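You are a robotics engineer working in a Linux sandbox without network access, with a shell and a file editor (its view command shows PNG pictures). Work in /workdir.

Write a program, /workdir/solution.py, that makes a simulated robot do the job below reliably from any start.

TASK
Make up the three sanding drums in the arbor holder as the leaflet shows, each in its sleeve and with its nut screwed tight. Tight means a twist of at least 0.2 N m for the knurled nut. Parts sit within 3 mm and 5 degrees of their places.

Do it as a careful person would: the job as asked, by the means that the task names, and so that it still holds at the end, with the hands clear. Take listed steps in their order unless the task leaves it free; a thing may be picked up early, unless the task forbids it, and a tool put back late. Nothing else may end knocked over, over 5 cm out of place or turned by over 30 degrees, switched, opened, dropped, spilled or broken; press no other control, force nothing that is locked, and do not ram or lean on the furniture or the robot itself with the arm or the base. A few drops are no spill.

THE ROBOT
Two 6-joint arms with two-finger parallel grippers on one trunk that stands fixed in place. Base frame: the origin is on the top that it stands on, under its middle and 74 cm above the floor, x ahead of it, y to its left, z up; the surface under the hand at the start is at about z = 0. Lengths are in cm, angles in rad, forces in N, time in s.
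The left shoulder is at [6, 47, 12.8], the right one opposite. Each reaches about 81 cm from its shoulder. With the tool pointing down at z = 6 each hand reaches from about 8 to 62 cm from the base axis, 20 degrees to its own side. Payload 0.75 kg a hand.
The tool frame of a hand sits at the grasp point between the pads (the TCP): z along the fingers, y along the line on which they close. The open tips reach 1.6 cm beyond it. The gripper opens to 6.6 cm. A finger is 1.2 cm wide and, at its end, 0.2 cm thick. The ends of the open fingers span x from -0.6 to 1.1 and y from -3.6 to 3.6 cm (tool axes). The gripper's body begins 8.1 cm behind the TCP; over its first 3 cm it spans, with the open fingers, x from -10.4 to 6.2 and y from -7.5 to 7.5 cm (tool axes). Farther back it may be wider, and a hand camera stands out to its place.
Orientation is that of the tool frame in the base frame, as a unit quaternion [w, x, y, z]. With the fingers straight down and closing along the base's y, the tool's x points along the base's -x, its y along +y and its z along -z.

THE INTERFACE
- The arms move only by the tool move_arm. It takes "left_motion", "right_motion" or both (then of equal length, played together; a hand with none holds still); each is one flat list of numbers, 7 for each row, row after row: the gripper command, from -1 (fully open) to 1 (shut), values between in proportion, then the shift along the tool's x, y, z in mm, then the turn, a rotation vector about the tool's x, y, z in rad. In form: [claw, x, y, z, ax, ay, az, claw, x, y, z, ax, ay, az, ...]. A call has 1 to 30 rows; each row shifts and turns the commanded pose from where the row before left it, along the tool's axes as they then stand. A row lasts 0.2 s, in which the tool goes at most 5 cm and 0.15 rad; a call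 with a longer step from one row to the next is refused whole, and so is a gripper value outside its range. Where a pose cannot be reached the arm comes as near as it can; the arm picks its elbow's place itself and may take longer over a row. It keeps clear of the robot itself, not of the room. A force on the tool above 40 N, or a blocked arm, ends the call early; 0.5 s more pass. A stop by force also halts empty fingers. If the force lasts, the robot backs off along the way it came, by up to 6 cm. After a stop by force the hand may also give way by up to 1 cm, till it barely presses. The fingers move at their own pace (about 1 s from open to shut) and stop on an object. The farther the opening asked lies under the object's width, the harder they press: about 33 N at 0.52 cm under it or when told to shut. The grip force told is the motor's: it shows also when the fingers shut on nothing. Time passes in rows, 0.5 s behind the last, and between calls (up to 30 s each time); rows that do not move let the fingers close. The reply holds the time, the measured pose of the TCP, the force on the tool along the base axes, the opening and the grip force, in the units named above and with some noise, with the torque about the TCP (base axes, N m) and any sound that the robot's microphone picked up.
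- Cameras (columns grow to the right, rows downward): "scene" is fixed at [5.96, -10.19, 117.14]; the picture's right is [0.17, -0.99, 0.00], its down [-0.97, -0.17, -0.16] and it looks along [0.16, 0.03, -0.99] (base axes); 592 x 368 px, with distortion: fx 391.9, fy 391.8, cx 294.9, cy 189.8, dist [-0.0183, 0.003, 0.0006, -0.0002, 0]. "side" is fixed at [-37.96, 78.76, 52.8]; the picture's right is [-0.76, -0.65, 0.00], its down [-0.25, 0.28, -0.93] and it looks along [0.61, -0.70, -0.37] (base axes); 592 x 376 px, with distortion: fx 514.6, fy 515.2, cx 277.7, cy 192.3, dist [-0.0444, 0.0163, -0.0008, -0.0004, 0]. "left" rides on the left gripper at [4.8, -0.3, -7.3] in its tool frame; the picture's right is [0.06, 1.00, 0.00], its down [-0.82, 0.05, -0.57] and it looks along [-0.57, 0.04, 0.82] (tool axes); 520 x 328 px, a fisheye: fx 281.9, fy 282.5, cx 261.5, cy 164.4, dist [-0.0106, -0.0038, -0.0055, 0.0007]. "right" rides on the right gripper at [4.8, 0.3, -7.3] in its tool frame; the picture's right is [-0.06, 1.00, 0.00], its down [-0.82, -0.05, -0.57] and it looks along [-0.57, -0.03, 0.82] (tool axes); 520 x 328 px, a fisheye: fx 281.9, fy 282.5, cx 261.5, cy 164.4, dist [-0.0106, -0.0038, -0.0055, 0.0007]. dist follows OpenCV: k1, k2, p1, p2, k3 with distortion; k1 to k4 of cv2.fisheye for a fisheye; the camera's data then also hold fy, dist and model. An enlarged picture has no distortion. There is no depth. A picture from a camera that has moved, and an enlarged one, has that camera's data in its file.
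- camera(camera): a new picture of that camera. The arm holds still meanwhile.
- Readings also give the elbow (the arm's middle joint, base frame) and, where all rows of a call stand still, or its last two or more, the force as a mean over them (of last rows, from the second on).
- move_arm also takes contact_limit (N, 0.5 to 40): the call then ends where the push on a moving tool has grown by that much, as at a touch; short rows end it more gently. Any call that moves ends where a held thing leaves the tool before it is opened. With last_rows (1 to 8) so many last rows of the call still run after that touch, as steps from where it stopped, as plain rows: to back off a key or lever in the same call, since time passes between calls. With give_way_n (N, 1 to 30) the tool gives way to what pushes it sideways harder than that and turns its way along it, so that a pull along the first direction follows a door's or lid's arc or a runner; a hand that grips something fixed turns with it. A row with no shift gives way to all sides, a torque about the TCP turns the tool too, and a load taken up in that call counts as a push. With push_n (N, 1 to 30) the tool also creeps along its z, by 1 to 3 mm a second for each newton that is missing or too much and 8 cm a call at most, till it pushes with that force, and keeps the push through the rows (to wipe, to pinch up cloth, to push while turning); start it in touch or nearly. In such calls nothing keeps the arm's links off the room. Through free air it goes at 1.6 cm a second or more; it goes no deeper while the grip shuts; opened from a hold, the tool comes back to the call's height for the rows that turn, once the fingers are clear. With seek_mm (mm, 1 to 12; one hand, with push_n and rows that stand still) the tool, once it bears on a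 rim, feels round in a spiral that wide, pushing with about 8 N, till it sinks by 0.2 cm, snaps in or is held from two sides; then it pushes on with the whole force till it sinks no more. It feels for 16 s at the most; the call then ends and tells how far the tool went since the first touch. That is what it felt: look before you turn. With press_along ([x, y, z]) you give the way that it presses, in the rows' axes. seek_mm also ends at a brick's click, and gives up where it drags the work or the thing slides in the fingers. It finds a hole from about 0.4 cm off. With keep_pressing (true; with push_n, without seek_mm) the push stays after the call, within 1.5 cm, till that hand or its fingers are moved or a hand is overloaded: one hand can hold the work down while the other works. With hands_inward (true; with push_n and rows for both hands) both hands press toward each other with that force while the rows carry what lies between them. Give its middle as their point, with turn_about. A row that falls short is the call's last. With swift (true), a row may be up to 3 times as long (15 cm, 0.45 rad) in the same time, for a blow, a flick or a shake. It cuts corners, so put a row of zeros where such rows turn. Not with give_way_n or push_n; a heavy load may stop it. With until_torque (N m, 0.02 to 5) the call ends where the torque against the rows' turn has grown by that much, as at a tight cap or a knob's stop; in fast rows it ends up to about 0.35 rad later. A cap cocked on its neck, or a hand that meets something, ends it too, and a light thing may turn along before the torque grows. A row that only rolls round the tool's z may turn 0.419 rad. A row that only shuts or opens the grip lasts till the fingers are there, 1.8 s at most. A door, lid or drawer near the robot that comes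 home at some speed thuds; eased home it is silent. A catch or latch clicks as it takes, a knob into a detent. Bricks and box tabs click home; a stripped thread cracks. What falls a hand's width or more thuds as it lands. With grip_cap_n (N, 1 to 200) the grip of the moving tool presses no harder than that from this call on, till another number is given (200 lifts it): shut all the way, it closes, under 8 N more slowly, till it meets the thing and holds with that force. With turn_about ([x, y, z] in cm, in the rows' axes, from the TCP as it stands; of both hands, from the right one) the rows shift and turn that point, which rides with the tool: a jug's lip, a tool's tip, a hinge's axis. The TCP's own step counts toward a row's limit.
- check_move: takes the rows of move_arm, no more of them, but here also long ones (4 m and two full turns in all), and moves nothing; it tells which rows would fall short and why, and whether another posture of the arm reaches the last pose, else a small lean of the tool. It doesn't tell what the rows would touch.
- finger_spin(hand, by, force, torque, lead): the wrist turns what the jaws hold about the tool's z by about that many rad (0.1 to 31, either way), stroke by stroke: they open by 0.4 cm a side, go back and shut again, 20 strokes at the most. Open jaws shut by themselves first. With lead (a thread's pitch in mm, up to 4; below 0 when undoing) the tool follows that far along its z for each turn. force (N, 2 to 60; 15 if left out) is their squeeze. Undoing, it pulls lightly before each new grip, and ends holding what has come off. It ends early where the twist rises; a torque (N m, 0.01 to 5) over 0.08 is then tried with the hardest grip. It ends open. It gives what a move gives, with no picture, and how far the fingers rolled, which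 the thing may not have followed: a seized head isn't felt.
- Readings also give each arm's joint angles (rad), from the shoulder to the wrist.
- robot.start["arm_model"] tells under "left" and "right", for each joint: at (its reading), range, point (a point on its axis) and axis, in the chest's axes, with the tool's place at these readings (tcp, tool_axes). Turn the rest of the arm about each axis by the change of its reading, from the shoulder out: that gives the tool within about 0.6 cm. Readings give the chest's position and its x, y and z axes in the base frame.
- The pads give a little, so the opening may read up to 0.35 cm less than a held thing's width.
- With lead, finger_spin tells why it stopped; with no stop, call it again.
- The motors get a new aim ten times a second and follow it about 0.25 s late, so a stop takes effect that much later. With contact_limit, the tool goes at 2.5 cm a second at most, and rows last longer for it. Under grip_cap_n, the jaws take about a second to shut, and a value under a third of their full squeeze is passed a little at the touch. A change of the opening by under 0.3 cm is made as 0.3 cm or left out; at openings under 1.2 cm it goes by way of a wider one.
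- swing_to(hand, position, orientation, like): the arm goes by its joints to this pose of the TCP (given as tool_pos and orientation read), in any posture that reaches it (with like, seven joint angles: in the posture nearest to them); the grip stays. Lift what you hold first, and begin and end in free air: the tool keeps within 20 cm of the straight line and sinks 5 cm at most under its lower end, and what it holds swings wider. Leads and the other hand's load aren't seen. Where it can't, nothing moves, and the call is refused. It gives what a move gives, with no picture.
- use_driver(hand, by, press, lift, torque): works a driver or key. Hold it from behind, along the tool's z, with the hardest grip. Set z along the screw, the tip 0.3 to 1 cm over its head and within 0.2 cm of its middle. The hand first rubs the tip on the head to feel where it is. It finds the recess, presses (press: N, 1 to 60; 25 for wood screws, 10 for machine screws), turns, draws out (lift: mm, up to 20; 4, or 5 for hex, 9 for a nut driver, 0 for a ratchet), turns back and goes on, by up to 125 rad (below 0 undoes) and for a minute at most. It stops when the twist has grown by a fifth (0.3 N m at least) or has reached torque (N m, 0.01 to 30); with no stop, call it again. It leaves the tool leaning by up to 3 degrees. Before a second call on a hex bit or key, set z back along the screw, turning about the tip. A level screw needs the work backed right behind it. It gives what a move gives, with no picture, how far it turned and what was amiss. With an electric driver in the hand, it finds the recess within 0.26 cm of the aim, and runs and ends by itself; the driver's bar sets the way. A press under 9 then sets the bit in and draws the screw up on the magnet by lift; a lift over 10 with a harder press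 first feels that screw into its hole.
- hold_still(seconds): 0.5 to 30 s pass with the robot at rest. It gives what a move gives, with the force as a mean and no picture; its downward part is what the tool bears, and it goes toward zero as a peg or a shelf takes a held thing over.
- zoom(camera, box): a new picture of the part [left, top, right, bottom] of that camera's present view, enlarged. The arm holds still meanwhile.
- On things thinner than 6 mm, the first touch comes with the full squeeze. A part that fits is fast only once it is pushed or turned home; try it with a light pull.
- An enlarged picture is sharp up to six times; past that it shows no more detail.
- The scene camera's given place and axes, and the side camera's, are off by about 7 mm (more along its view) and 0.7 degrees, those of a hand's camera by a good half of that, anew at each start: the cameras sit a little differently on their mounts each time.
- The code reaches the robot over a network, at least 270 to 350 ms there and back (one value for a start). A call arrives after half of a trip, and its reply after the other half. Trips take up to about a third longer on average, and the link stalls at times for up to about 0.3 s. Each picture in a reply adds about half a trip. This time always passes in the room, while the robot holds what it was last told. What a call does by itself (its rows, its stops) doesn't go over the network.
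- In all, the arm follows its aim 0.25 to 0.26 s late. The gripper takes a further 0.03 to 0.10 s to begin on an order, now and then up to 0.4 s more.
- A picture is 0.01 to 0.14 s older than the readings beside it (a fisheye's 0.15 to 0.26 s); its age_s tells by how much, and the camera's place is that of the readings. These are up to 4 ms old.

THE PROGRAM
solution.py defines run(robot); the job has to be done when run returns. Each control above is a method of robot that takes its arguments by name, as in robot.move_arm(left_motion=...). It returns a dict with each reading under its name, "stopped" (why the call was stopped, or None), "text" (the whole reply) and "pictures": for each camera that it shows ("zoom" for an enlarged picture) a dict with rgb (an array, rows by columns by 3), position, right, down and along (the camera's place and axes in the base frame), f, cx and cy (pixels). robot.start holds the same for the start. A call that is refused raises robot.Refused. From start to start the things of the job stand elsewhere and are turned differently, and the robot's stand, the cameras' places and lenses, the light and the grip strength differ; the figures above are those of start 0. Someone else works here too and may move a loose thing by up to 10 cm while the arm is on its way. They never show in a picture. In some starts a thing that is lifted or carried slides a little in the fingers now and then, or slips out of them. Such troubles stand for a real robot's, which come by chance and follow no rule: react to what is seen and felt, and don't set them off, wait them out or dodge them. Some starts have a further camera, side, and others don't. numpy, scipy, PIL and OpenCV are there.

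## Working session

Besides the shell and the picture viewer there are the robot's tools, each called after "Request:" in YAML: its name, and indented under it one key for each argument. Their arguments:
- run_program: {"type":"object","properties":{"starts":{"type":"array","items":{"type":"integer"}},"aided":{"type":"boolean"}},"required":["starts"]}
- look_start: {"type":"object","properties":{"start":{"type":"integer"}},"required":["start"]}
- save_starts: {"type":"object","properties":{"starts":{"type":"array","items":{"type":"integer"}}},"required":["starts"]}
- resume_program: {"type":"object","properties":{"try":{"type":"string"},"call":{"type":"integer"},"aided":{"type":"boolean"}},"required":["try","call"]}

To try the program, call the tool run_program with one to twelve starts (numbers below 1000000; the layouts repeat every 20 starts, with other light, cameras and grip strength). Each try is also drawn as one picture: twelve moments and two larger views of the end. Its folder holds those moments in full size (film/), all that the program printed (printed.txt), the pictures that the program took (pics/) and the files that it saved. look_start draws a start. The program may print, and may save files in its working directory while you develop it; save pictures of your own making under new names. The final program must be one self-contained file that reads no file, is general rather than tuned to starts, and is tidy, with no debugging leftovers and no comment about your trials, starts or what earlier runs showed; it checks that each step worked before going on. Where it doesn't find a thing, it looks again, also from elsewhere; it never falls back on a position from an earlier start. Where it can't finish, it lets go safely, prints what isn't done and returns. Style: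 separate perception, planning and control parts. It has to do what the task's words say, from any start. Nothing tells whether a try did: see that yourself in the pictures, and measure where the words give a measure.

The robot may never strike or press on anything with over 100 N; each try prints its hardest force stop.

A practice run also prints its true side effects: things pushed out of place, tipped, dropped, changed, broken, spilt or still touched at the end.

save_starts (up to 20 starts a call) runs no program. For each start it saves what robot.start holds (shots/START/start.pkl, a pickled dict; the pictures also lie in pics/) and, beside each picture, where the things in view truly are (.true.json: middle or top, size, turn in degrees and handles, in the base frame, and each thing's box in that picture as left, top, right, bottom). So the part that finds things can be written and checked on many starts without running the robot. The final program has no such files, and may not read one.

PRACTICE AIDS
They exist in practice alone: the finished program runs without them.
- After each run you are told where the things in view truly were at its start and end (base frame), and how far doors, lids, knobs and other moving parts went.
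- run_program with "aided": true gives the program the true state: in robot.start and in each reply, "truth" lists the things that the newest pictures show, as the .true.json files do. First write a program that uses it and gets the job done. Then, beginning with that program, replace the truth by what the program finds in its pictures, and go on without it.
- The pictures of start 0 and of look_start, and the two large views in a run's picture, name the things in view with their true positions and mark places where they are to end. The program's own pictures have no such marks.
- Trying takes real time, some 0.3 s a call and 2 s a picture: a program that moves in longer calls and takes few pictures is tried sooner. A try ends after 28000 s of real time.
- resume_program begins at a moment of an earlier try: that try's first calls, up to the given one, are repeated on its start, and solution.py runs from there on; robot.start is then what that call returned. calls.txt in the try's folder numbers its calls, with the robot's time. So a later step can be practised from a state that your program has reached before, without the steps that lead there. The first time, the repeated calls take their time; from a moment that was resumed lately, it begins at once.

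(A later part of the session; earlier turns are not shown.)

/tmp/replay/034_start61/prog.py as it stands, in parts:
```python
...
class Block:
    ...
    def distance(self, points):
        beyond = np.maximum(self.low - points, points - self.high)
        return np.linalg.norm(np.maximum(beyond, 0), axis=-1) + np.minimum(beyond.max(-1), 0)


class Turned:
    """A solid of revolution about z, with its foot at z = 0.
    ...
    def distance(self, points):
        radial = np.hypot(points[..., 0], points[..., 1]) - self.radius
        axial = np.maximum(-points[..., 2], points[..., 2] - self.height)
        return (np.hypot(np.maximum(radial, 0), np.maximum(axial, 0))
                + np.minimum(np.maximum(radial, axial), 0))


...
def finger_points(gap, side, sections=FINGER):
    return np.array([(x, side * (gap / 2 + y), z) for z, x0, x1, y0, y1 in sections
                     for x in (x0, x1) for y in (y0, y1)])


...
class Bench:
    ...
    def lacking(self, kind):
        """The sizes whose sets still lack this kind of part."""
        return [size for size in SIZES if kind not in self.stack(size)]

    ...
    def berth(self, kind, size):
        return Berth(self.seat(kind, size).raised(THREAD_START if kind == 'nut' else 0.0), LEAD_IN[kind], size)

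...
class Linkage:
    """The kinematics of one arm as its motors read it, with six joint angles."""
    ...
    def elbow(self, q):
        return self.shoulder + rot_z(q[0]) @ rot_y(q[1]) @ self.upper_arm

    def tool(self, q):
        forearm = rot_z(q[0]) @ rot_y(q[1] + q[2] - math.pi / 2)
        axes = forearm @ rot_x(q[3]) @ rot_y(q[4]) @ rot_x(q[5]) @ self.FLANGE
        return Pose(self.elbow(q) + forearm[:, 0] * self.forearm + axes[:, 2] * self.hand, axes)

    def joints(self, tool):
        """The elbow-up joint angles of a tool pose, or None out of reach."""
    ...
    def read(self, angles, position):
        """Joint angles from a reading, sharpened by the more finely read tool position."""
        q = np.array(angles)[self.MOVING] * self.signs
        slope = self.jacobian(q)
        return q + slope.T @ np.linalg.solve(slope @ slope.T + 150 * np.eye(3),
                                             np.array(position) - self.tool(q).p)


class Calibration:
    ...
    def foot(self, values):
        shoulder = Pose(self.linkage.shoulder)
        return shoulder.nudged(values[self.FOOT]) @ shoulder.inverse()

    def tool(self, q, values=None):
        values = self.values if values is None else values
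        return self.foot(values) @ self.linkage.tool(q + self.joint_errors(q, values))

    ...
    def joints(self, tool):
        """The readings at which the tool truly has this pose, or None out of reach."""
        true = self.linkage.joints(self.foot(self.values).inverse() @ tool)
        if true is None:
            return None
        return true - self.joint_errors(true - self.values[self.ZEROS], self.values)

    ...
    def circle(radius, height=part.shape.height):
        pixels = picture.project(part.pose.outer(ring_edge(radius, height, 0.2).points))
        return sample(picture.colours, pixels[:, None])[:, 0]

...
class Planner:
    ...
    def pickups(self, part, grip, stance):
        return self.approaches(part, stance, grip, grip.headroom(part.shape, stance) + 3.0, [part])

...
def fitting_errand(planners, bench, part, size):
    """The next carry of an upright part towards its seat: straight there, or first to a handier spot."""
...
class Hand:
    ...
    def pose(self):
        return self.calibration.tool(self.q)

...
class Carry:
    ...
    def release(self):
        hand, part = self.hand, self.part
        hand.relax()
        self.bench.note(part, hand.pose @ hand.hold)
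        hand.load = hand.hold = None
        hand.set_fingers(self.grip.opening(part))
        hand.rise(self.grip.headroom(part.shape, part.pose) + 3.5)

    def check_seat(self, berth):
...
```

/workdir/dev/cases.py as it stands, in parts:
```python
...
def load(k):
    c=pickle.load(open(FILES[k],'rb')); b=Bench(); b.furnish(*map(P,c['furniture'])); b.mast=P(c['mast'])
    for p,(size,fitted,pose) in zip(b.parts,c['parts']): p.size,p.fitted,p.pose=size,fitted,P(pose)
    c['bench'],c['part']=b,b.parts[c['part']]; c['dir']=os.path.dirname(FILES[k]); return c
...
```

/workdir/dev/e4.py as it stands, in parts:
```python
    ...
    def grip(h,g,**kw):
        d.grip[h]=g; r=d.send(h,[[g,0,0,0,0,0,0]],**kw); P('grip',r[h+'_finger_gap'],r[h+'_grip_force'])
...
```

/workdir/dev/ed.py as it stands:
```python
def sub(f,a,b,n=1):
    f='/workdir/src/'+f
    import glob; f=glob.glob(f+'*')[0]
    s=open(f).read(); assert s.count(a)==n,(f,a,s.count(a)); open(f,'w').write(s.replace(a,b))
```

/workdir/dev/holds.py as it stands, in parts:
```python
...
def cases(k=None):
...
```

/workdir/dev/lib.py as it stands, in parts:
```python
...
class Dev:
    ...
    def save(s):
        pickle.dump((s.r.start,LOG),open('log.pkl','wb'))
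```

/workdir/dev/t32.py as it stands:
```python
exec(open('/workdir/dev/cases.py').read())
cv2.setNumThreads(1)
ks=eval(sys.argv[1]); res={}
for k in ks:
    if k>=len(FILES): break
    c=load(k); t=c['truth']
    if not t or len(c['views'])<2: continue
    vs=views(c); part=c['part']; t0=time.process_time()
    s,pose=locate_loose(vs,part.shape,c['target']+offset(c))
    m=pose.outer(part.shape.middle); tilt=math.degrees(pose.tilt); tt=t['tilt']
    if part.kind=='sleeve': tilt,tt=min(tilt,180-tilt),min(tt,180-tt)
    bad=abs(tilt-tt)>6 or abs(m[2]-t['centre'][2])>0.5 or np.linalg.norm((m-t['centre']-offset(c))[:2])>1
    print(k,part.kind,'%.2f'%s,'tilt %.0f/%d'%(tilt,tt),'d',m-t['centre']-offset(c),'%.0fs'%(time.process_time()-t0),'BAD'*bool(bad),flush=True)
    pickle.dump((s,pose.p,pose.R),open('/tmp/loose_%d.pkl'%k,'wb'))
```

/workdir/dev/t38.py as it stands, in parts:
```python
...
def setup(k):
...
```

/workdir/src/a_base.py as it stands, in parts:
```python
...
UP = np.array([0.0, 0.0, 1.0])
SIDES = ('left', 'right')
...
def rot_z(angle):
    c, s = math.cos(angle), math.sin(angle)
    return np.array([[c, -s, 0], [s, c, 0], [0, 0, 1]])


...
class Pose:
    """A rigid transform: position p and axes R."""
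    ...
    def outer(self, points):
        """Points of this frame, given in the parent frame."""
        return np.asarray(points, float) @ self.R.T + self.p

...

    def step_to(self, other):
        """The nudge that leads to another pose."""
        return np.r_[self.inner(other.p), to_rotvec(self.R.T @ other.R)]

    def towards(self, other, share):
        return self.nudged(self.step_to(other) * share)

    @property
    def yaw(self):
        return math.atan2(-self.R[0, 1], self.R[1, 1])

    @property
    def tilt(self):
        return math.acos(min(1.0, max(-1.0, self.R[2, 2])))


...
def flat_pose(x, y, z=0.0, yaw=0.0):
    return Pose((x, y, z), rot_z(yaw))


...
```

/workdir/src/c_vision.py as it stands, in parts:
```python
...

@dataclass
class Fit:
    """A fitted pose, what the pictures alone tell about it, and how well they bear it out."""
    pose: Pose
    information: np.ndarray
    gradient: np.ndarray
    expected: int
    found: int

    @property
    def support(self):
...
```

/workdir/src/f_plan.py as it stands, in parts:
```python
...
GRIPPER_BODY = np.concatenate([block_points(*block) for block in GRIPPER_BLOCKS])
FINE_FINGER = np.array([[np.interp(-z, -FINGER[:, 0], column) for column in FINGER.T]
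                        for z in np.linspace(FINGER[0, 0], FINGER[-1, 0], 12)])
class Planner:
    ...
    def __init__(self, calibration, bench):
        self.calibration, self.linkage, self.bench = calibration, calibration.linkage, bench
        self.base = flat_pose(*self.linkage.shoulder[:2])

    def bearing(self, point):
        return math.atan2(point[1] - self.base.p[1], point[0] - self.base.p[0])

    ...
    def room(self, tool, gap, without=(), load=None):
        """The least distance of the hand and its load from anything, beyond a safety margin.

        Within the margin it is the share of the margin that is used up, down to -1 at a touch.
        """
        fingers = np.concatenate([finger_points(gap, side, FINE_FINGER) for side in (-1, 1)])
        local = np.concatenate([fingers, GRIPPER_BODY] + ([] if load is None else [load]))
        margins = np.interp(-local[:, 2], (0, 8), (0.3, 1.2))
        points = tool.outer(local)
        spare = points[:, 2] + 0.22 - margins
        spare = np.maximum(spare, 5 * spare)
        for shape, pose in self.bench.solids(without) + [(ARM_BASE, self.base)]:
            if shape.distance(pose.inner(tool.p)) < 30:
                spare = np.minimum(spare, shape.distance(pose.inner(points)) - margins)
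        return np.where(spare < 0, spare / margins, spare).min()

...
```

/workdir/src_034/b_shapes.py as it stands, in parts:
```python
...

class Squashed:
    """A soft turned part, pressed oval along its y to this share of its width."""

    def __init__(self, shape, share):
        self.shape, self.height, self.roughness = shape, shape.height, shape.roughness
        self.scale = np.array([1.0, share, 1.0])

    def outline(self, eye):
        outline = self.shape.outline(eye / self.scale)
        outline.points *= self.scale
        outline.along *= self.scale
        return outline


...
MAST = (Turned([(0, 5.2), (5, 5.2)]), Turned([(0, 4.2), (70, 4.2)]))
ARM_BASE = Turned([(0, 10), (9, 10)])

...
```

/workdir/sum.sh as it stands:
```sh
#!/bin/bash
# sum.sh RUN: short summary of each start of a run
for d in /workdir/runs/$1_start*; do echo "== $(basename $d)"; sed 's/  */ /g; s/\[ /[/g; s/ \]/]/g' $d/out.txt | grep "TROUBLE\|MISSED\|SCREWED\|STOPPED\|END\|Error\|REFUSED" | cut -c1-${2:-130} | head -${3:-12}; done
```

View /tmp/m.png

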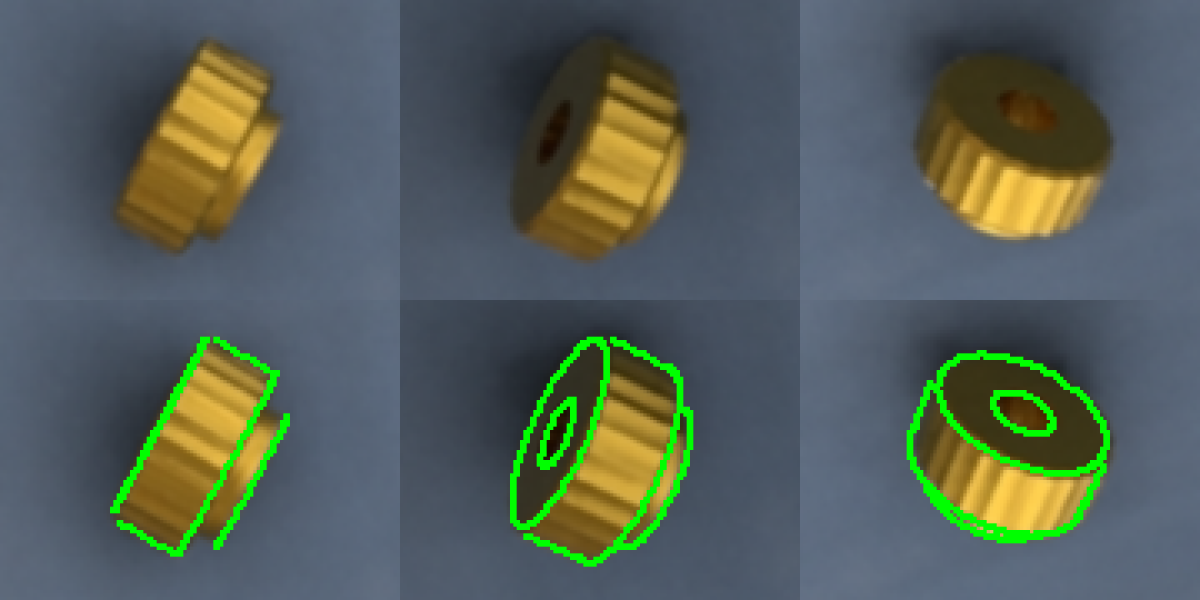

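```bash
cd /workdir && cat > dev/plot.py <<'E'
def scatter(panels,name='/tmp/m.png',cols=3,w=420):
    from PIL import Image
    S=np.full((w*((len(panels)+cols-1)//cols),w*cols,3),255,np.uint8)
    for k,(title,pts) in enumerate(panels.items()):
        a=np.array([p[:2] for p in pts],float); lo,hi=a.min(0),a.max(0); im=S[k//cols*w:k//cols*w+w,k%cols*w:k%cols*w+w].copy()
        f=lambda p:(int(35+(p[0]-lo[0])/(hi[0]-lo[0])*(w-45)),int(w-25-(p[1]-lo[1])/(hi[1]-lo[1])*(w-45)))
        for p in pts: cv2.circle(im,f(p),1+bool(p[2]),(220,0,0) if p[2] else (0,160,0),-1)
        for t in np.linspace(0,1,6):
            v=lo+t*(hi-lo); cv2.putText(im,'%.1f'%v[0],(f(v)[0]-20,w-8),0,0.35,(0,0,0)); cv2.putText(im,'%.1f'%v[1],(0,f(v)[1]),0,0.35,(0,0,0))
        cv2.putText(im,title,(60,12),0,0.45,(0,0,200)); S[k//cols*w:k//cols*w+w,k%cols*w:k%cols*w+w]=im
    Image.fromarray(S).save(name)
E
cat > dev/t42.py <<'E'
exec(open('/workdir/dev/cases.py').read()); exec(open('/workdir/dev/plot.py').read())
import collections
start,_=pickle.load(open('runs/035_start53/log.pkl','rb'))
L={s:Linkage(start,s) for s in SIDES}; X=pickle.load(open('/tmp/X.pkl','rb')); A=collections.defaultdict(list)
for side,q,claw,bad in sorted(X,key=lambda x:x[3]):
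    T=L[side].tool(q); s=1 if side=='left' else -1; p=T.p*(1,s,1); sh=L[side].shoulder*(1,s,1)
    r=np.linalg.norm((p-sh)[:2])
    A['x y'].append((p[0],p[1],bad))
    if r<24 and p[1]>25:
        w=(T.outer((0,0,-L[side].hand))-L[side].shoulder)
        A['r z'].append((r,p[2],bad)); A['r q5'].append((r,q[5],bad)); A['wrist r z'].append((np.linalg.norm(w[:2]),w[2],bad))
        P=T.outer(GRIPPER_BODY)-L[side].shoulder*(1,1,0); d=np.hypot(P[:,0],P[:,1]); k=d.argmin()
        A['body d z'].append((d[k],P[k,2],bad)); A['q2 q4'].append((q[2],q[4],bad))
scatter(A)
E
python3 dev/t42.py | tail
```

```text
(no output)
```

View /tmp/m.png

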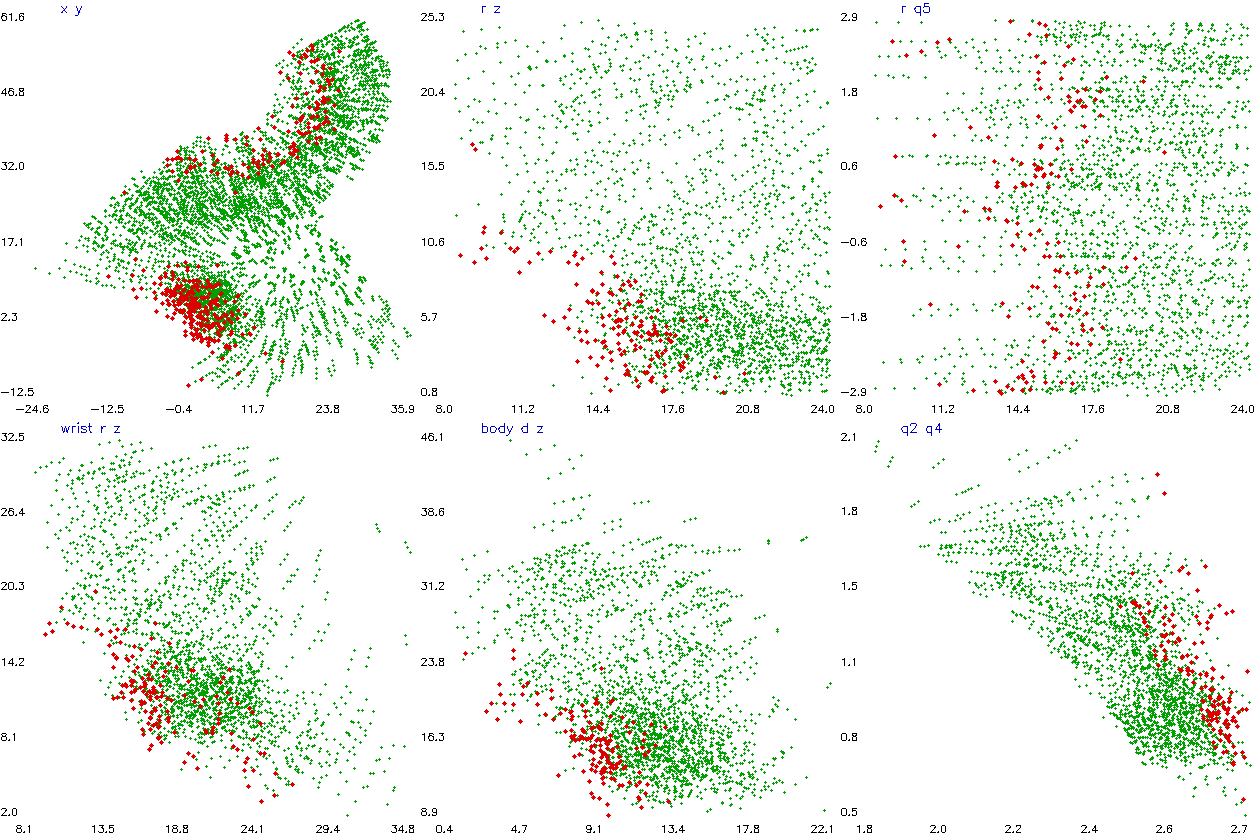

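```bash
cd /workdir && cat > dev/t43.py <<'E'
exec(open('/workdir/dev/cases.py').read()); exec(open('/workdir/dev/plot.py').read())
import collections
start,_=pickle.load(open('runs/035_start53/log.pkl','rb'))
L={s:Linkage(start,s) for s in SIDES}; X=pickle.load(open('/tmp/X.pkl','rb'))
near,far=[],[]
for side,q,claw,bad in X:
    T=L[side].tool(q); gap=6.6
    local=np.concatenate([finger_points(gap,k,FINE_FINGER) for k in (-1,1)]+[GRIPPER_BODY]); W=T.outer(local)
    sh=L[side].shoulder*(1,1,0)
    if np.linalg.norm((T.p-sh)[:2])<23: near.append((W-sh,bad,q))
    else: far.append((W,bad,q,side,T))
margins=np.interp(-local[:,2],(0,8),(0.3,1.2))
B=np.array([n[1] for n in near]); W=np.array([n[0] for n in near])
for H in (9,12,14,16,18,20,22,24):
  for R in (6,8,10):
    d=(Turned([(0,R),(H,R)]).distance(W)).min(1); t=np.sort(d[B])
    print('H',H,'R',R,'red d: min %.1f med %.1f top'%(t[0],np.median(t)),t[-4:],'green lost',(d[~B]<t[-2]).sum())
# spheres
for zc in (6,8,10,12,14):
    d=np.linalg.norm(W-UP*zc,axis=-1).min(1); t=np.sort(d[B]); print('sph',zc,t[0],np.median(t),t[-4:],(d[~B]<t[-2]).sum())
B=np.array([n[1] for n in far]); W=np.array([n[0] for n in far])
d=np.hypot(W[...,0],W[...,1]).min(1); t=np.sort(d[B]); print('mast',t[0],np.median(t),t[-14:],(d[~B]<t[-2]).sum())
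A={'mast d z':[(dd,n[4].p[2],n[1]) for dd,n in zip(d,far) if dd<15]}
def seg(n):
    l=L[n[3]]; w=n[4].outer((0,0,-l.hand)); e=l.elbow(n[2]); p=np.linspace(e,w,30); return np.hypot(p[:,0],p[:,1]).min()
A['mast d fore']=[(dd,seg(n),n[1]) for dd,n in zip(d,far) if dd<15]
scatter(A)
E
python3 dev/t43.py
```

```text
H 9 R 6 red d: min 0.8 med 4.0 top [5.64 5.73 6.41 6.5 ] green lost 535
H 9 R 8 red d: min -0.8 med 2.2 top [3.64 3.73 6.41 6.5 ] green lost 1062
H 9 R 10 red d: min -1.1 med 0.4 top [1.64 1.73 6.41 6.5 ] green lost 1415
H 12 R 6 red d: min -0.6 med 3.2 top [5.46 5.62 5.64 5.73] green lost 581
H 12 R 8 red d: min -1.9 med 1.4 top [3.5  3.62 3.64 3.73] green lost 517
H 12 R 10 red d: min -3.1 med -0.3 top [1.64 1.73 3.41 3.5 ] green lost 986
H 14 R 6 red d: min -1.1 med 3.0 top [5.45 5.46 5.64 5.73] green lost 720
H 14 R 8 red d: min -2.6 med 1.1 top [3.45 3.46 3.64 3.73] green lost 677
H 14 R 10 red d: min -3.9 med -0.7 top [1.5  1.62 1.64 1.73] green lost 608
H 16 R 6 red d: min -1.7 med 2.9 top [5.3  5.45 5.64 5.73] green lost 837
H 16 R 8 red d: min -3.1 med 0.9 top [3.3  3.45 3.64 3.73] green lost 785
H 16 R 10 red d: min -4.6 med -0.9 top [1.3  1.45 1.64 1.73] green lost 731
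H 18 R 6 red d: min -2.2 med 2.9 top [5.3  5.45 5.64 5.73] green lost 915
H 18 R 8 red d: min -3.7 med 0.9 top [3.3  3.45 3.64 3.73] green lost 879
H 18 R 10 red d: min -5.1 med -1.1 top [1.3  1.45 1.64 1.73] green lost 832
H 20 R 6 red d: min -3.5 med 2.9 top [5.3  5.45 5.64 5.73] green lost 967
H 20 R 8 red d: min -4.2 med 0.9 top [3.3  3.45 3.64 3.73] green lost 949
H 20 R 10 red d: min -5.7 med -1.1 top [1.3  1.45 1.64 1.73] green lost 916
H 22 R 6 red d: min -3.5 med 2.9 top [5.3  5.45 5.64 5.73] green lost 1004
H 22 R 8 red d: min -5.5 med 0.9 top [3.3  3.45 3.64 3.73] green lost 991
H 22 R 10 red d: min -6.2 med -1.1 top [1.3  1.45 1.64 1.73] green lost 977
H 24 R 6 red d: min -3.8 med 2.9 top [5.3  5.45 5.64 5.73] green lost 1051
H 24 R 8 red d: min -5.5 med 0.9 top [3.3  3.45 3.64 3.73] green lost 1037
H 24 R 10 red d: min -7.5 med -1.1 top [1.3  1.45 1.64 1.73] green lost 1021
sph 6 6.998482581408835 10.454837081024145 [11.69 11.73 11.75 11.93] 243
sph 8 5.996518056723604 9.865486346639669 [11.74 11.76 11.79 12.05] 419
sph 10 5.4688216648119665 9.285545092942613 [12.17 12.33 12.35 12.4 ] 768
sph 12 4.714632196270573 9.039557381264821 [12.04 12.08 12.78 12.97] 1049
sph 14 3.516782188237848 8.983455327329079 [11.99 12.16 13.08 13.16] 1218
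mast 0.028108912969959148 0.5745000015147668 [ 3.74  3.8   3.81  3.87  3.87  3.92  4.1   4.12  4.4   4.87  5.    5.18  5.24 27.66] 995
```

View /tmp/m.png

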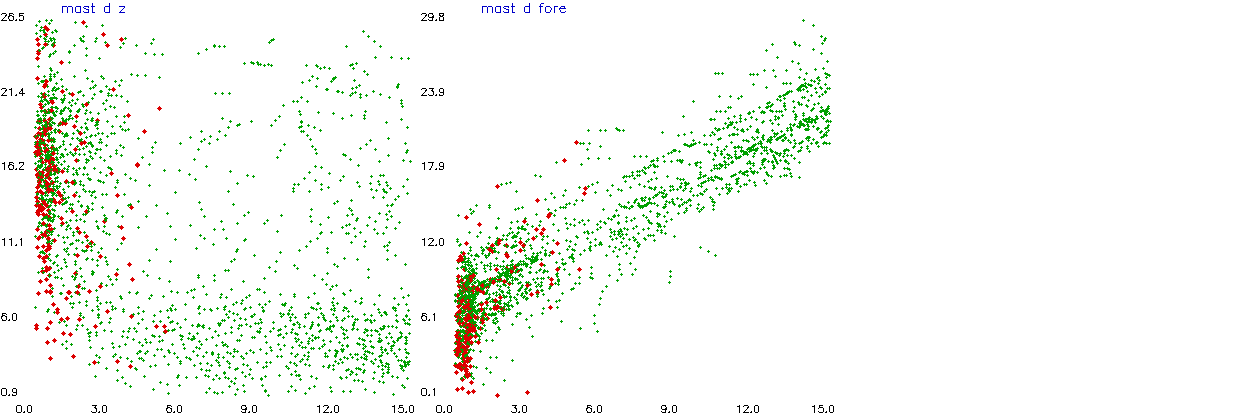

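```bash
cd /workdir && cat >> dev/t43.py <<'E'
B=np.array([n[1] for n in near]); W=np.array([n[0] for n in near])
for zc in (0,2,4,5,6,7):
    d=(np.linalg.norm(W-UP*zc,axis=-1)-0.45*margins).min(1); t=np.sort(d[B]); print('sph',zc,t[0],np.median(t),t[-4:],(d[~B]<t[-2]).sum())
E
python3 dev/t43.py | tail -6; cat dev/t38.py | head -40
```

```text
sph 0 10.161024787138734 12.44263885374349 [13.9  14.15 16.3  16.44] 868
sph 2 9.299051766093967 11.578067086867655 [12.82 12.97 14.43 14.59] 593
sph 4 8.142527618859258 10.755948605453176 [12.01 12.06 12.6  12.8 ] 339
sph 5 7.5128116648567 10.43782433063062 [11.7  11.81 11.82 11.93] 248
sph 6 6.863482581408835 10.111398884020716 [11.53 11.53 11.58 11.65] 297
sph 7 6.304603529989059 9.764975002919769 [11.35 11.43 11.49 11.68] 361
exec(open('/workdir/dev/cases.py').read())
if len(sys.argv)>2: exec(open(sys.argv[2]).read())
_starts={}
def setup(k):
    c=load(k); b=c['bench']; part=c['part']
    if not c['truth'] or not os.path.exists('/tmp/loose_%d.pkl'%k): return
    s,p,R=pickle.load(open('/tmp/loose_%d.pkl'%k,'rb'))
    if s<0.48: return
    part.pose=Pose(p,R)
    for j in range(k-1,-1,-1):
        if os.path.dirname(FILES[j])!=c['dir']: break
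        q=b.parts[pickle.load(open(FILES[j],'rb'))['part']]
        q.pose=Pose((200,0,0))
    if c['dir'] not in _starts: _starts[c['dir']]=pickle.load(open(c['dir']+'/log.pkl','rb'))[0]
    start=_starts[c['dir']]; planners={}
    for side in SIDES:
        L=Linkage(start,side); q=L.read(start[side+'_joint angles'],start[side+'_tool_pos'])
        cal=Calibration(L,L.tool(q).inverse()@Picture(start['pictures'][side]).given); cal.values=c['calibration'][side]; planners[side]=Planner(cal,b)
    return c,b,part,planners
for k in eval(sys.argv[1]):
    r=setup(k)
    if not r: continue
    c,b,part,planners=r; t=time.process_time()
    if part.fallen:
        e=righting_errand(planners,b,part)
        r='%s h %.1f roll %.1f pitch %.2f ->tilt %.0f cost %.1f'%(e.side,e.grip.height,e.grip.roll,e.grip.pitch,e.berth.pose.tilt*57.3,e.cost) if e else 'NONE takings %d'%len(takings(planners,part,part.pose,turning_grips(part.shape)))
    else:
        w=takings(planners,part,part.pose,UPRIGHT_GRIPS[part.kind]); r='ok' if w else 'NONE'
        if w: continue
    m=part.pose.outer(part.shape.middle)
    print(k,part,m.round(1),'tilt %.0f'%(part.pose.tilt*57.3),'room %.1f'%b.clearance(m,[part]),r,'%.0fs'%(time.process_time()-t),flush=True)
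```

```bash
cd /workdir && PYTHONPATH=dev python3 - <<'E'
from ed import sub
sub('b_','''class Squashed:''','''@dataclass
class Ball:
    centre: tuple
    radius: float

    def distance(self, points):
        return np.linalg.norm(points - self.centre, axis=-1) - self.radius


class Squashed:''')
sub('b_','''ARM_BASE = Turned([(0, 10), (9, 10)])''','''ARM_BASE = Ball(UP * 5.5, 12.2)     # the robot keeps its hand out of this, round the arm's foot''')
sub('f_','''        self.base = flat_pose(*self.linkage.shoulder[:2])

''','''
    @property
    def base(self):
        return self.calibration.foot(self.calibration.values).outer(self.linkage.shoulder * (1, 1, 0))

''')
sub('f_','''        return math.atan2(point[1] - self.base.p[1], point[0] - self.base.p[0])''','''        x, y, _ = point - self.base
        return math.atan2(y, x)''')
sub('f_','''[(ARM_BASE, self.base)]''','''[(ARM_BASE, Pose(self.base))]''')
E
grep -n "\.base\b" src/*.py dev/x14.py
cat > dev/t44.py <<'E'
src=open('/workdir/dev/t38.py').read(); exec(src[:src.index('for k in eval')].replace('if len(sys.argv)>2','if 0'))
for k in range(200):
    r=setup(k)
    if r and r[2].kind==sys.argv[1]: break
c,b,part,planners=r
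for p in b.parts:
    if p is not part and not p.fitted and p.kind!='arbor': p.pose=Pose((200,0,0))
print(k,part,b.lacking(part.kind),planners['right'].base)
size=part.size or b.lacking(part.kind)[0]
for bearing in (0.0,0.7,1.4):
    for rad in (10,12,14,15,16,17,18,20,22):
        part.pose=Pose(planners['right'].base*(1,1,0)+rot_z(bearing)@(rad,0,0)); t=time.process_time()
        e=fitting_errand(planners,b,part,size)
        if e:
            y=planners[e.side].pickups(part,e.grip,part.pose)[0][1]; q=planners[e.side].joints(e.grip.tool(part.pose,y))
        print(bearing,rad,e and '%s pitch %.2f to %s cost %.1f q %s'%(e.side,e.grip.pitch,e.berth.size or e.berth.pose.p,e.cost,q),'%.0fs'%(time.process_time()-t),flush=True)
E
python3 dev/t44.py nut
```

```text
src/f_plan.py:80:        x, y, _ = point - self.base
src/f_plan.py:103:        for shape, pose in self.bench.solids(without) + [(ARM_BASE, Pose(self.base))]:
3 nut ['small', 'medium', 'large'] [  6.44 -47.55  -0.21]
0.0 10 None 0s
0.0 12 None 0s
0.0 14 right pitch -0.60 to [ 10. -18.   0.] cost 5.0 q [ 0.    0.07  2.42  0.    1.3  -0.01] 2s
0.0 15 right pitch -0.40 to [ 10. -18.   0.] cost 4.4 q [ 0.   -0.07  2.5   0.    1.16 -0.01] 2s
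0.0 16 right pitch -0.40 to [ 10. -18.   0.] cost 3.9 q [ 0.   -0.04  2.46  0.    1.16 -0.01] 3s
0.0 17 right pitch -0.40 to [ 10. -18.   0.] cost 3.9 q [ 0.   -0.02  2.43  0.    1.17 -0.01] 3s
0.0 18 right pitch -0.20 to [ 10. -15.   0.] cost 3.8 q [ 0.   -0.14  2.52  0.    1.01 -0.01] 3s
0.0 20 right pitch 0.00 to small cost 0.4 q [ 0.   -0.23  2.59 -0.    0.82 -0.01] 0s
0.0 22 right pitch 0.00 to small cost 0.3 q [ 0.   -0.16  2.53 -0.    0.82 -0.01] 0s
0.7 10 None 0s
0.7 12 None 0s
0.7 14 right pitch -0.60 to [ 10. -18.   0.] cost 5.0 q [ 0.7   0.07  2.42  0.    1.3  -0.01] 2s
0.7 15 right pitch -0.40 to [ 10. -18.   0.] cost 4.4 q [ 0.7  -0.07  2.5   0.    1.16 -0.01] 2s
0.7 16 right pitch -0.40 to [ 10. -18.   0.] cost 3.9 q [ 0.7  -0.04  2.46  0.    1.16 -0.01] 3s
0.7 17 right pitch -0.40 to [ 10. -18.   0.] cost 3.9 q [ 0.7  -0.01  2.43  0.    1.17 -0.01] 3s
0.7 18 right pitch -0.20 to [ 10. -15.   0.] cost 3.8 q [ 0.7  -0.14  2.52 -0.    1.01 -0.01] 3s
0.7 20 right pitch 0.00 to small cost 0.4 q [ 0.7  -0.23  2.59 -0.    0.82 -0.01] 0s
0.7 22 right pitch 0.00 to small cost 0.3 q [ 0.7  -0.16  2.53 -0.    0.82 -0.01] 0s
1.4 10 None 0s
1.4 12 None 0s
1.4 14 right pitch -0.60 to [ 10. -18.   0.] cost 5.0 q [ 1.4   0.07  2.42  0.    1.3  -0.02] 2s
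1.4 15 right pitch -0.40 to [ 10. -18.   0.] cost 4.4 q [ 1.4  -0.07  2.5   0.    1.16 -0.01] 2s
1.4 16 right pitch -0.40 to [ 10. -18.   0.] cost 3.9 q [ 1.4  -0.04  2.46  0.    1.16 -0.01] 3s
1.4 17 right pitch -0.40 to [ 10. -18.   0.] cost 3.9 q [ 1.4  -0.01  2.43  0.    1.17 -0.01] 3s
1.4 18 right pitch -0.20 to [ 10. -15.   0.] cost 3.8 q [ 1.4  -0.14  2.52  0.    1.01 -0.01] 3s
1.4 20 right pitch 0.00 to small cost 0.4 q [ 1.4  -0.23  2.59 -0.    0.82 -0.01] 0s
1.4 22 right pitch 0.00 to small cost 0.3 q [ 1.4  -0.16  2.53 -0.    0.82 -0.01] 0s
```

```bash
cd /workdir && PYTHONPATH=dev python3 - <<'E'
from ed import sub
sub('f_','''    """The (cost, side, grip) with which the part can be taken from a pose; dearer where that went wrong."""
    ways = []
''','''    """The (cost, side, grip) with which the part can be taken from a pose; dearer where that went wrong."""
    ways, mishaps = [], part.mishaps if stance is part.pose else []
''')
sub('f_','0.6 * part.mishaps.count((side, grip))','0.6 * mishaps.count((side, grip))')
sub('h_','''        self.release()
        if berth.size:
            self.check_seat(berth)
        elif turning:
''','''        self.release()
        if berth.size:
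            return self.check_seat(berth)
        part.mishaps = []
        if turning:
''')
E
sed -i "s/locate_loose(vs,part.shape,c\['target'\]+offset(c))/locate_loose(vs,part.shape,c['target']+offset(c),c['bench'].levels(c['target']+offset(c)))/" dev/t32.py
ls runs/032*/case*.pkl | wc -l
(timeout 560 python3 dev/t32.py "range(0,200,2)" > /tmp/a0.txt 2>&1 &  timeout 560 python3 dev/t32.py "range(1,200,2)" > /tmp/a1.txt 2>&1; wait); cat /tmp/a0.txt /tmp/a1.txt | wc -l; grep -h BAD /tmp/a0.txt /tmp/a1.txt | head -20; grep -h nut /tmp/a0.txt /tmp/a1.txt | head -20
```

```text
71
44
12 nut 0.00 tilt 100/0 d [ 1.33 -2.88 -1.21] 14s BAD
26 drum 0.81 tilt 93/93 d [-1.78 -2.23 -0.02] 20s BAD
28 sleeve 0.97 tilt 0/0 d [-1.75 -2.25 -0.01] 19s BAD
30 nut 0.63 tilt 180/180 d [-1.32 -1.55  0.04] 23s BAD
5 nut 0.77 tilt 180/180 d [ 1.33 -0.69  0.01] 31s BAD
25 drum 0.75 tilt 92/92 d [-1.83 -2.28  0.02] 19s BAD
27 drum 0.78 tilt 93/93 d [-1.81 -2.31  0.06] 22s BAD
29 sleeve 0.93 tilt 0/0 d [-1.77 -2.26  0.03] 16s BAD
33 arbor 0.52 tilt 103/96 d [ 0.01 -0.14  0.09] 29s BAD
4 nut 0.89 tilt 0/0 d [-0.14 -0.07 -0.03] 31s 
12 nut 0.00 tilt 100/0 d [ 1.33 -2.88 -1.21] 14s BAD
18 nut 0.77 tilt 0/0 d [0.07 0.01 0.07] 21s 
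24 nut 0.86 tilt 0/0 d [-0.03  0.01  0.06] 19s 
30 nut 0.63 tilt 180/180 d [-1.32 -1.55  0.04] 23s BAD
36 nut 0.72 tilt 0/0 d [-0.09  0.02  0.  ] 27s 
42 nut 0.76 tilt 0/0 d [-0.09 -0.02  0.05] 14s 
3 nut 0.76 tilt 90/90 d [-0.1  -0.02  0.02] 31s 
5 nut 0.77 tilt 180/180 d [ 1.33 -0.69  0.01] 31s BAD
11 nut 0.91 tilt 14/11 d [0.1  0.   0.01] 23s 
23 nut 0.86 tilt 0/0 d [-0.06 -0.09  0.12] 18s 
37 nut 0.73 tilt 0/0 d [-0.13 -0.01 -0.02] 15s 
43 nut 0.64 tilt 180/180 d [-0.01  0.    0.1 ] 27s 
```

```bash
cd /workdir && ./sum.sh 034 170 12 | head -120; python3 dev/rel.py "034_*" | head -60
```

```text
== 034_start19
[580 960s] SCREWED [0.25 0.29 0.33] [0.02 0.02 0.03]
[837 1342s] SCREWED [0.22 0.26 0.26 0.3 0.33] [-0.05 -0.07 -0.05]
[1091 1724s] SCREWED [0.23 0.26 0.28 0.31] [-0.04 -0.05 -0.03]
[1093 1730s] END real 1966.565 cpu 86.339
== 034_start51
[190 333s] STOPPED move_arm stopped in row 1 (left hand): the held thing left the tool; the commanded pose is now the measured one
[707 1082s] SCREWED [0.17 0.22 0.22 0.23 0.24 0.25 0.25 0.28] [-0.04 -0.06 -0.08]
[924 1390s] SCREWED [0.27 0.29 0.31] [-0.03 -0.06 -0.05]
[1166 1755s] SCREWED [0.26 0.27 0.37 0.41] [0.03 0.03 0.05]
[1168 1761s] END real 1992.871 cpu 86.284
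== 034_start52
[171 318s] TROUBLE the large drum is not where it was
[708 1136s] SCREWED [0.17 0.18 0.19 0.2 0.22 0.23 0.24 0.25] [0.06 0.06 0.06]
[993 1561s] SCREWED [0.09 0.12 0.19 0.19 0.2 0.23 0.24 0.25] [0.04 0. 0.03]
[1041 1633s] MISSED 0.532
[1344 2060s] SCREWED [0.06 0.07 0.19 0.21 0.21 0.23 0.27 0.27] [-0.02 -0.05 -0.04]
[1347 2070s] END real 2281.210 cpu 117.973
== 034_start53
[263 458s] TROUBLE the small sleeve is not where it was
[624 996s] SCREWED [0.24 0.28 0.29] [-0.06 -0.05 -0.06]
[632 1022s] TROUBLE the right arm was stopped
[641 1045s] TROUBLE the right arm was stopped
[650 1069s] TROUBLE the right arm was stopped
[938 1516s] SCREWED [0.2 0.23 0.24 0.3 0.32] [0.04 0.03 0.04]
[947 1536s] TROUBLE the right arm was stopped
[956 1552s] TROUBLE the right arm was stopped
[966 1570s] TROUBLE the right arm was stopped
[977 1589s] TROUBLE the right arm was stopped
[986 1606s] TROUBLE the right arm was stopped
[996 1624s] TROUBLE the right arm was stopped
== 034_start54
[671 1076s] SCREWED [0.19 0.22 0.24 0.27 0.28 0.28 0.28 0.29] [0.01 0.02 0.01]
[950 1497s] SCREWED [0.19 0.19 0.2 0.23 0.23 0.23 0.24 0.26] [0.12 0.08 0.1]
[1181 1843s] SCREWED [0.3 0.32 0.32] [-0.01 0.02 -0.01]
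[1183 1851s] END real 2070.356 cpu 92.367
== 034_start55
[163 289s] MISSED 2.396
[175 302s] MISSED 2.130
[187 314s] MISSED 2.411
[201 326s] MISSED 2.131
[215 342s] MISSED 2.416
[734 1103s] SCREWED [0.18 0.19 0.2 0.21 0.22 0.24 0.25 0.26] [0.07 0.07 0.06]
[1029 1514s] SCREWED [0.18 0.2 0.21 0.23 0.24 0.24 0.25 0.26] [-0.03 -0.03 -0.11]
[1049 1552s] MISSED 0.404
[1059 1563s] MISSED 0.408
[1068 1573s] MISSED 0.417
[1077 1584s] MISSED 0.409
[1087 1596s] MISSED 0.384
== 034_start56
[696 1052s] SCREWED [0.17 0.18 0.19 0.2 0.21 0.23 0.25 0.26] [-0.04 -0.09 -0.07]
[1025 1511s] SCREWED [0.19 0.19 0.21 0.22 0.23 0.23 0.24 0.25] [-0.02 -0.01 -0.01]
[1324 1942s] SCREWED [0.23 0.23 0.27 0.27 0.33 0.37] [0.05 0.06 0.04]
[1326 1949s] END real 2161.625 cpu 93.171
== 034_start57
[559 902s] SCREWED [0.24 0.3 0.35] [0.05 0.04 0.06]
[762 1214s] SCREWED [0.26 0.28 0.29] [0.01 0.03 0.03]
[979 1534s] SCREWED [0.26 0.28 0.3] [-0.03 -0.02 -0.02]
[981 1542s] END real 1780.013 cpu 68.122
== 034_start58
[422 714s] MISSED 0.407
[748 1156s] SCREWED [0.2 0.21 0.22 0.22 0.23 0.24 0.26 0.27] [-0.13 -0.14 -0.12]
[1076 1644s] SCREWED [0.16 0.17 0.18 0.22 0.23 0.23 0.24 0.25] [0.01 0.02 0.04]
[1405 2119s] SCREWED [0.19 0.19 0.2 0.21 0.23 0.24 0.24 0.26] [0.02 0.05 0.06]
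[1407 2125s] END real 2316.540 cpu 122.384
== 034_start60
[153 288s] MISSED 2.501
[592 945s] SCREWED [0.29 0.3 0.31] [0.08 0.09 0.04]
[811 1244s] SCREWED [0.24 0.3 0.39] [-0.04 -0.05 -0.07]
[1014 1522s] SCREWED [0.29 0.32 0.39] [0.01 0.02 0.04]
[1016 1530s] END real 1788.706 cpu 81.608
== 034_start61
[232 402s] TROUBLE the small drum is not where it was
[416 683s] STOPPED move_arm stopped in row 4 (right hand): the held thing left the tool; the commanded pose is now the measured one
[417 683s] TROUBLE the right arm was stopped on its way
[463 766s] STOPPED move_arm stopped in row 5 (right hand): the held thing left the tool; the commanded pose is now the measured one
[464 766s] TROUBLE the right arm was stopped on its way
[792 1237s] SCREWED [0.18 0.18 0.18 0.2 0.2 0.2 0.21 0.23] [0.01 0.07 0.03]
[1552 2834s] END real 2601.602 cpu 447.417
== 034_start62
[273 504s] TROUBLE the medium sleeve is not where it was
[707 1162s] SCREWED [0.14 0.15 0.16 0.16 0.21 0.21 0.22 0.23] [0.06 0.09 0.06]
[1014 1621s] SCREWED [0.14 0.16 0.17 0.18 0.2 0.21 0.22 0.23] [-0.01 0.01 -0.02]
[1375 2156s] SCREWED [0.17 0.17 0.18 0.2 0.21 0.22 0.22 0.23] [-0.08 -0.07 -0.09]
[1377 2164s] END real 2405.257 cpu 126.890
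start19 med 33N n 26 31:3 17:4 10:8 6:18 4:16 2:25 0:21
start19 lar 33N n 27 41:-2 24:2 9:15 6:16 2:32 0:15
start19 sma 33N n 27 28:1 13:12 10:13 8:19 6:20 4:22 2:22 0:21
start51 med 33N n 38 29:1 14:7 7:23 3:24 1:10 0:23
start51 lar 33N n 16 31:3 14:3 3:31 1:28 0:20
start51 sma 33N n 18 34:-1 17:1 6:27 3:32 1:20 0:7
start52 sma 23N n 44 32:4 16:3 8:15 6:15 4:25 2:19 0:9
start52 med 23N n 37 27:5 11:12 8:14 4:20 2:19 0:5
start52 lar 23N n 38 43:-1 25:2 10:7 4:19 2:21 0:13
start53 lar 33N n 22 29:3 14:2 7:23 5:18 3:28 1:10 0:23
start53 sma 33N n 37 39:4 22:4 12:12 9:16 5:24 3:29 1:22 0:7
start54 med 31N n 49 37:3 20:0 14:5 8:22 6:25 4:17 2:9 0:12
start54 sma 31N n 44 37:4 21:6 11:13 8:20 6:16 4:23 2:19 0:26
start54 lar 31N n 25 38:3 20:5 10:16 8:13 6:23 3:27 1:22 0:15
start55 sma 22N n 44 40:3 22:0 11:7 8:6 5:16 3:12 1:13 0:8
start55 lar 22N n 43 34:4 19:4 10:8 5:20 3:17 1:9 0:11
start55 med 22N n 30 39:3 22:5 5:17 2:21 0:18
start56 med 29N n 51 27:0 15:9 8:19 5:13 2:20 0:13
start56 lar 29N n 54 35:0 18:6 11:12 5:22 3:22 1:24 -1:20
start56 sma 29N n 34 41:0 23:4 10:18 6:30 3:25 1:21 0:29
start57 sma 33N n 23 39:2 21:0 11:17 9:16 6:19 4:20 2:21 0:24
start57 med 33N n 22 44:3 27:4 12:14 10:15 8:18 6:20 3:23 1:25 0:8
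start57 lar 33N n 23 44:0 27:0 13:11 10:13 7:25 4:27 2:27 0:26
start58 lar 23N n 44 38:3 21:0 12:11 9:17 7:19 5:24 2:21 0:14
start58 med 23N n 43 28:0 12:10 5:16 2:18 0:24
start58 sma 23N n 47 37:4 21:6 9:14 7:14 5:24 3:20 1:19 0:23
start60 sma 33N n 15 39:5 22:2 6:18 3:31 1:30 0:11
start60 lar 33N n 29 37:2 21:5 10:15 6:16 4:22 2:26 0:13
start60 med 33N n 30 32:3 17:12 12:8 8:15 3:27 1:19 0:28
start62 sma 20N n 46 32:2 15:2 5:15 3:12 1:16 0:21
start62 med 20N n 40 31:8 14:7 5:19 3:10 1:15 0:9
start62 lar 20N n 61 35:0 18:0 11:7 8:13 6:17 4:23 2:13 0:15
```

```bash
cd /workdir && cat dev/rel.py; ls dev; grep -n "finger_spin" -l dev/*.py; python3 - <<'E'
import pickle
s,log=pickle.load(open('runs/034_start62/log.pkl','rb'))
for t in log[-30][3].get('truth') or s['truth']: print(t)
E
```

```text
"""rel.py runs: per nut, relative angle left to the final one (deg) : twist, for steps near the seat"""
import sys,pickle,glob,numpy as np
def nuts(d):
    start,log=pickle.load(open(d+'/log.pkl','rb')); out={}
    for l in open(d+'/out.txt'):
        if '= tighten' in l: side=l.split()[-1]; name=l.split()[-3]
        elif ' roll ' in l and 'twist' in l:
            w=l.split(); r=log[int(w[0][1:])-1][3]; p=np.array(r[side+'_tool_pos'])
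            y={t['name'].split()[-1]:t['yaw'] for t in r.get('truth',[]) if np.linalg.norm(np.array(t['centre'][:2])-p[:2])<4.5}
            if 'arbor' in y and 'nut' in y: out.setdefault(name,[]).append((float(w[5]),y['arbor'],y['nut'],r[side+'_grip_force'],float(w[3])))
    return out
if __name__=='__main__':
  for pat in sys.argv[1:]:
    for d in sorted(glob.glob('/workdir/runs/'+pat)):
        for name,rows in nuts(d).items():
            R=np.array(rows); rel=(R[:,2]-R[:,1]); left=(rel-rel[-1]+20)%360-20
            k=len(left)-1
            while k>0 and left[k-1]>left[k]-3 and left[k-1]<45 and left[k-1]-left[k]<20: k-=1
            s=[]; low=99
            for i in range(k,len(left)):
                if left[i]<low-1.5 or (left[i]<low and i==len(left)-1): s.append('%d:%d'%(left[i],R[i,0]*100)); low=left[i]
            print(d[-7:],name[:3],'%dN'%R[:,3].max(),'n',len(left)-k,*s)
ba1.py
cal1.py
cal2.py
calls.py
cam.py
cases.py
drops.py
e1.py
e2.py
e3.py
e4.py
ed.py
fit.py
harness.py
holds.py
kin.py
lib.py
lint.py
load.py
moves.py
nutstat.py
p1.py
p2.py
p3.py
p4.py
p5.py
p6.py
p7.py
p8.py
plot.py
rel.py
replay.py
resume.py
spy.py
t1.py
t10.py
t11.py
t12.py
t13.py
t14.py
t15.py
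t16.py
t17.py
t18.py
t2.py
t20.py
t21.py
t22.py
t23.py
t3.py
t30.py
t31.py
t32.py
t33.py
t34.py
t35.py
t36.py
t37.py
t38.py
t39.py
t4.py
t40.py
t41.py
t42.py
t43.py
t44.py
t5.py
t6.py
t7.py
t8.py
t9.py
truth.py
tw.py
where.py
x1.py
x10.py
x11.py
x12.py
x13.py
x14.py
x15.py
x2.py
x3.py
x4.py
x5.py
x6.py
x7.py
x8.py
x9.py
yaws.py
yaws2.py
dev/x11.py
{'name': 'arbor', 'centre': [27.6, 3.5, 5.4], 'size': [2.2, 2.2, 9.2], 'yaw': -96.0, 'tilt': 0, 'foot_top_z': [0.8, 10.0]}
{'name': 'small rubber drum', 'centre': [27.6, 3.5, 6.1], 'size': [3.0, 3.0, 5.3], 'yaw': -19.0, 'tilt': 0, 'foot_top_z': [3.5, 8.8]}
{'name': 'small sanding sleeve', 'centre': [27.6, 3.5, 6.2], 'size': [3.0, 3.0, 5.0], 'yaw': -117.0, 'tilt': 0, 'foot_top_z': [3.7, 8.7]}
{'name': 'arbor', 'centre': [27.6, -6.0, 5.4], 'size': [2.2, 2.2, 9.2], 'yaw': -157.0, 'tilt': 0, 'foot_top_z': [0.8, 10.0]}
{'name': 'medium rubber drum', 'centre': [27.6, -6.0, 6.1], 'size': [4.3, 4.3, 5.3], 'yaw': 62.0, 'tilt': 0, 'foot_top_z': [3.5, 8.8]}
{'name': 'medium sanding sleeve', 'centre': [27.6, -6.0, 6.2], 'size': [4.3, 4.3, 5.0], 'yaw': -162.0, 'tilt': 0, 'foot_top_z': [3.7, 8.7]}
{'name': 'arbor', 'centre': [27.6, -15.6, 5.4], 'size': [2.2, 2.2, 9.2], 'yaw': -98.0, 'tilt': 2, 'foot_top_z': [0.8, 10.1]}
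{'name': 'large rubber drum', 'centre': [27.7, -15.6, 6.2], 'size': [5.5, 5.5, 5.3], 'yaw': -12.0, 'tilt': 2, 'foot_top_z': [3.4, 9.0]}
{'name': 'large sanding sleeve', 'centre': [27.7, -15.6, 6.2], 'size': [5.5, 5.5, 5.0], 'yaw': 167.0, 'tilt': 2, 'foot_top_z': [3.6, 8.9]}
{'name': 'knurled nut', 'centre': [27.6, -6.0, 9.5], 'size': [2.6, 2.6, 1.4], 'yaw': 154.0, 'tilt': 0, 'foot_top_z': [8.8, 10.2]}
{'name': 'knurled nut', 'centre': [27.6, 3.5, 9.5], 'size': [2.6, 2.6, 1.4], 'yaw': -71.0, 'tilt': 0, 'foot_top_z': [8.8, 10.2]}
{'name': 'knurled nut', 'centre': [27.7, -15.7, 9.5], 'size': [2.6, 2.6, 1.4], 'yaw': -70.0, 'tilt': 2, 'foot_top_z': [8.8, 10.3]}
{'name': 'leaflet', 'centre': [54.5, -10.5, 13.3], 'size': [42.0, 19.3, 26.5], 'yaw': -90.0, 'tilt': 0, 'foot_top_z': [0.0, 26.5]}
```

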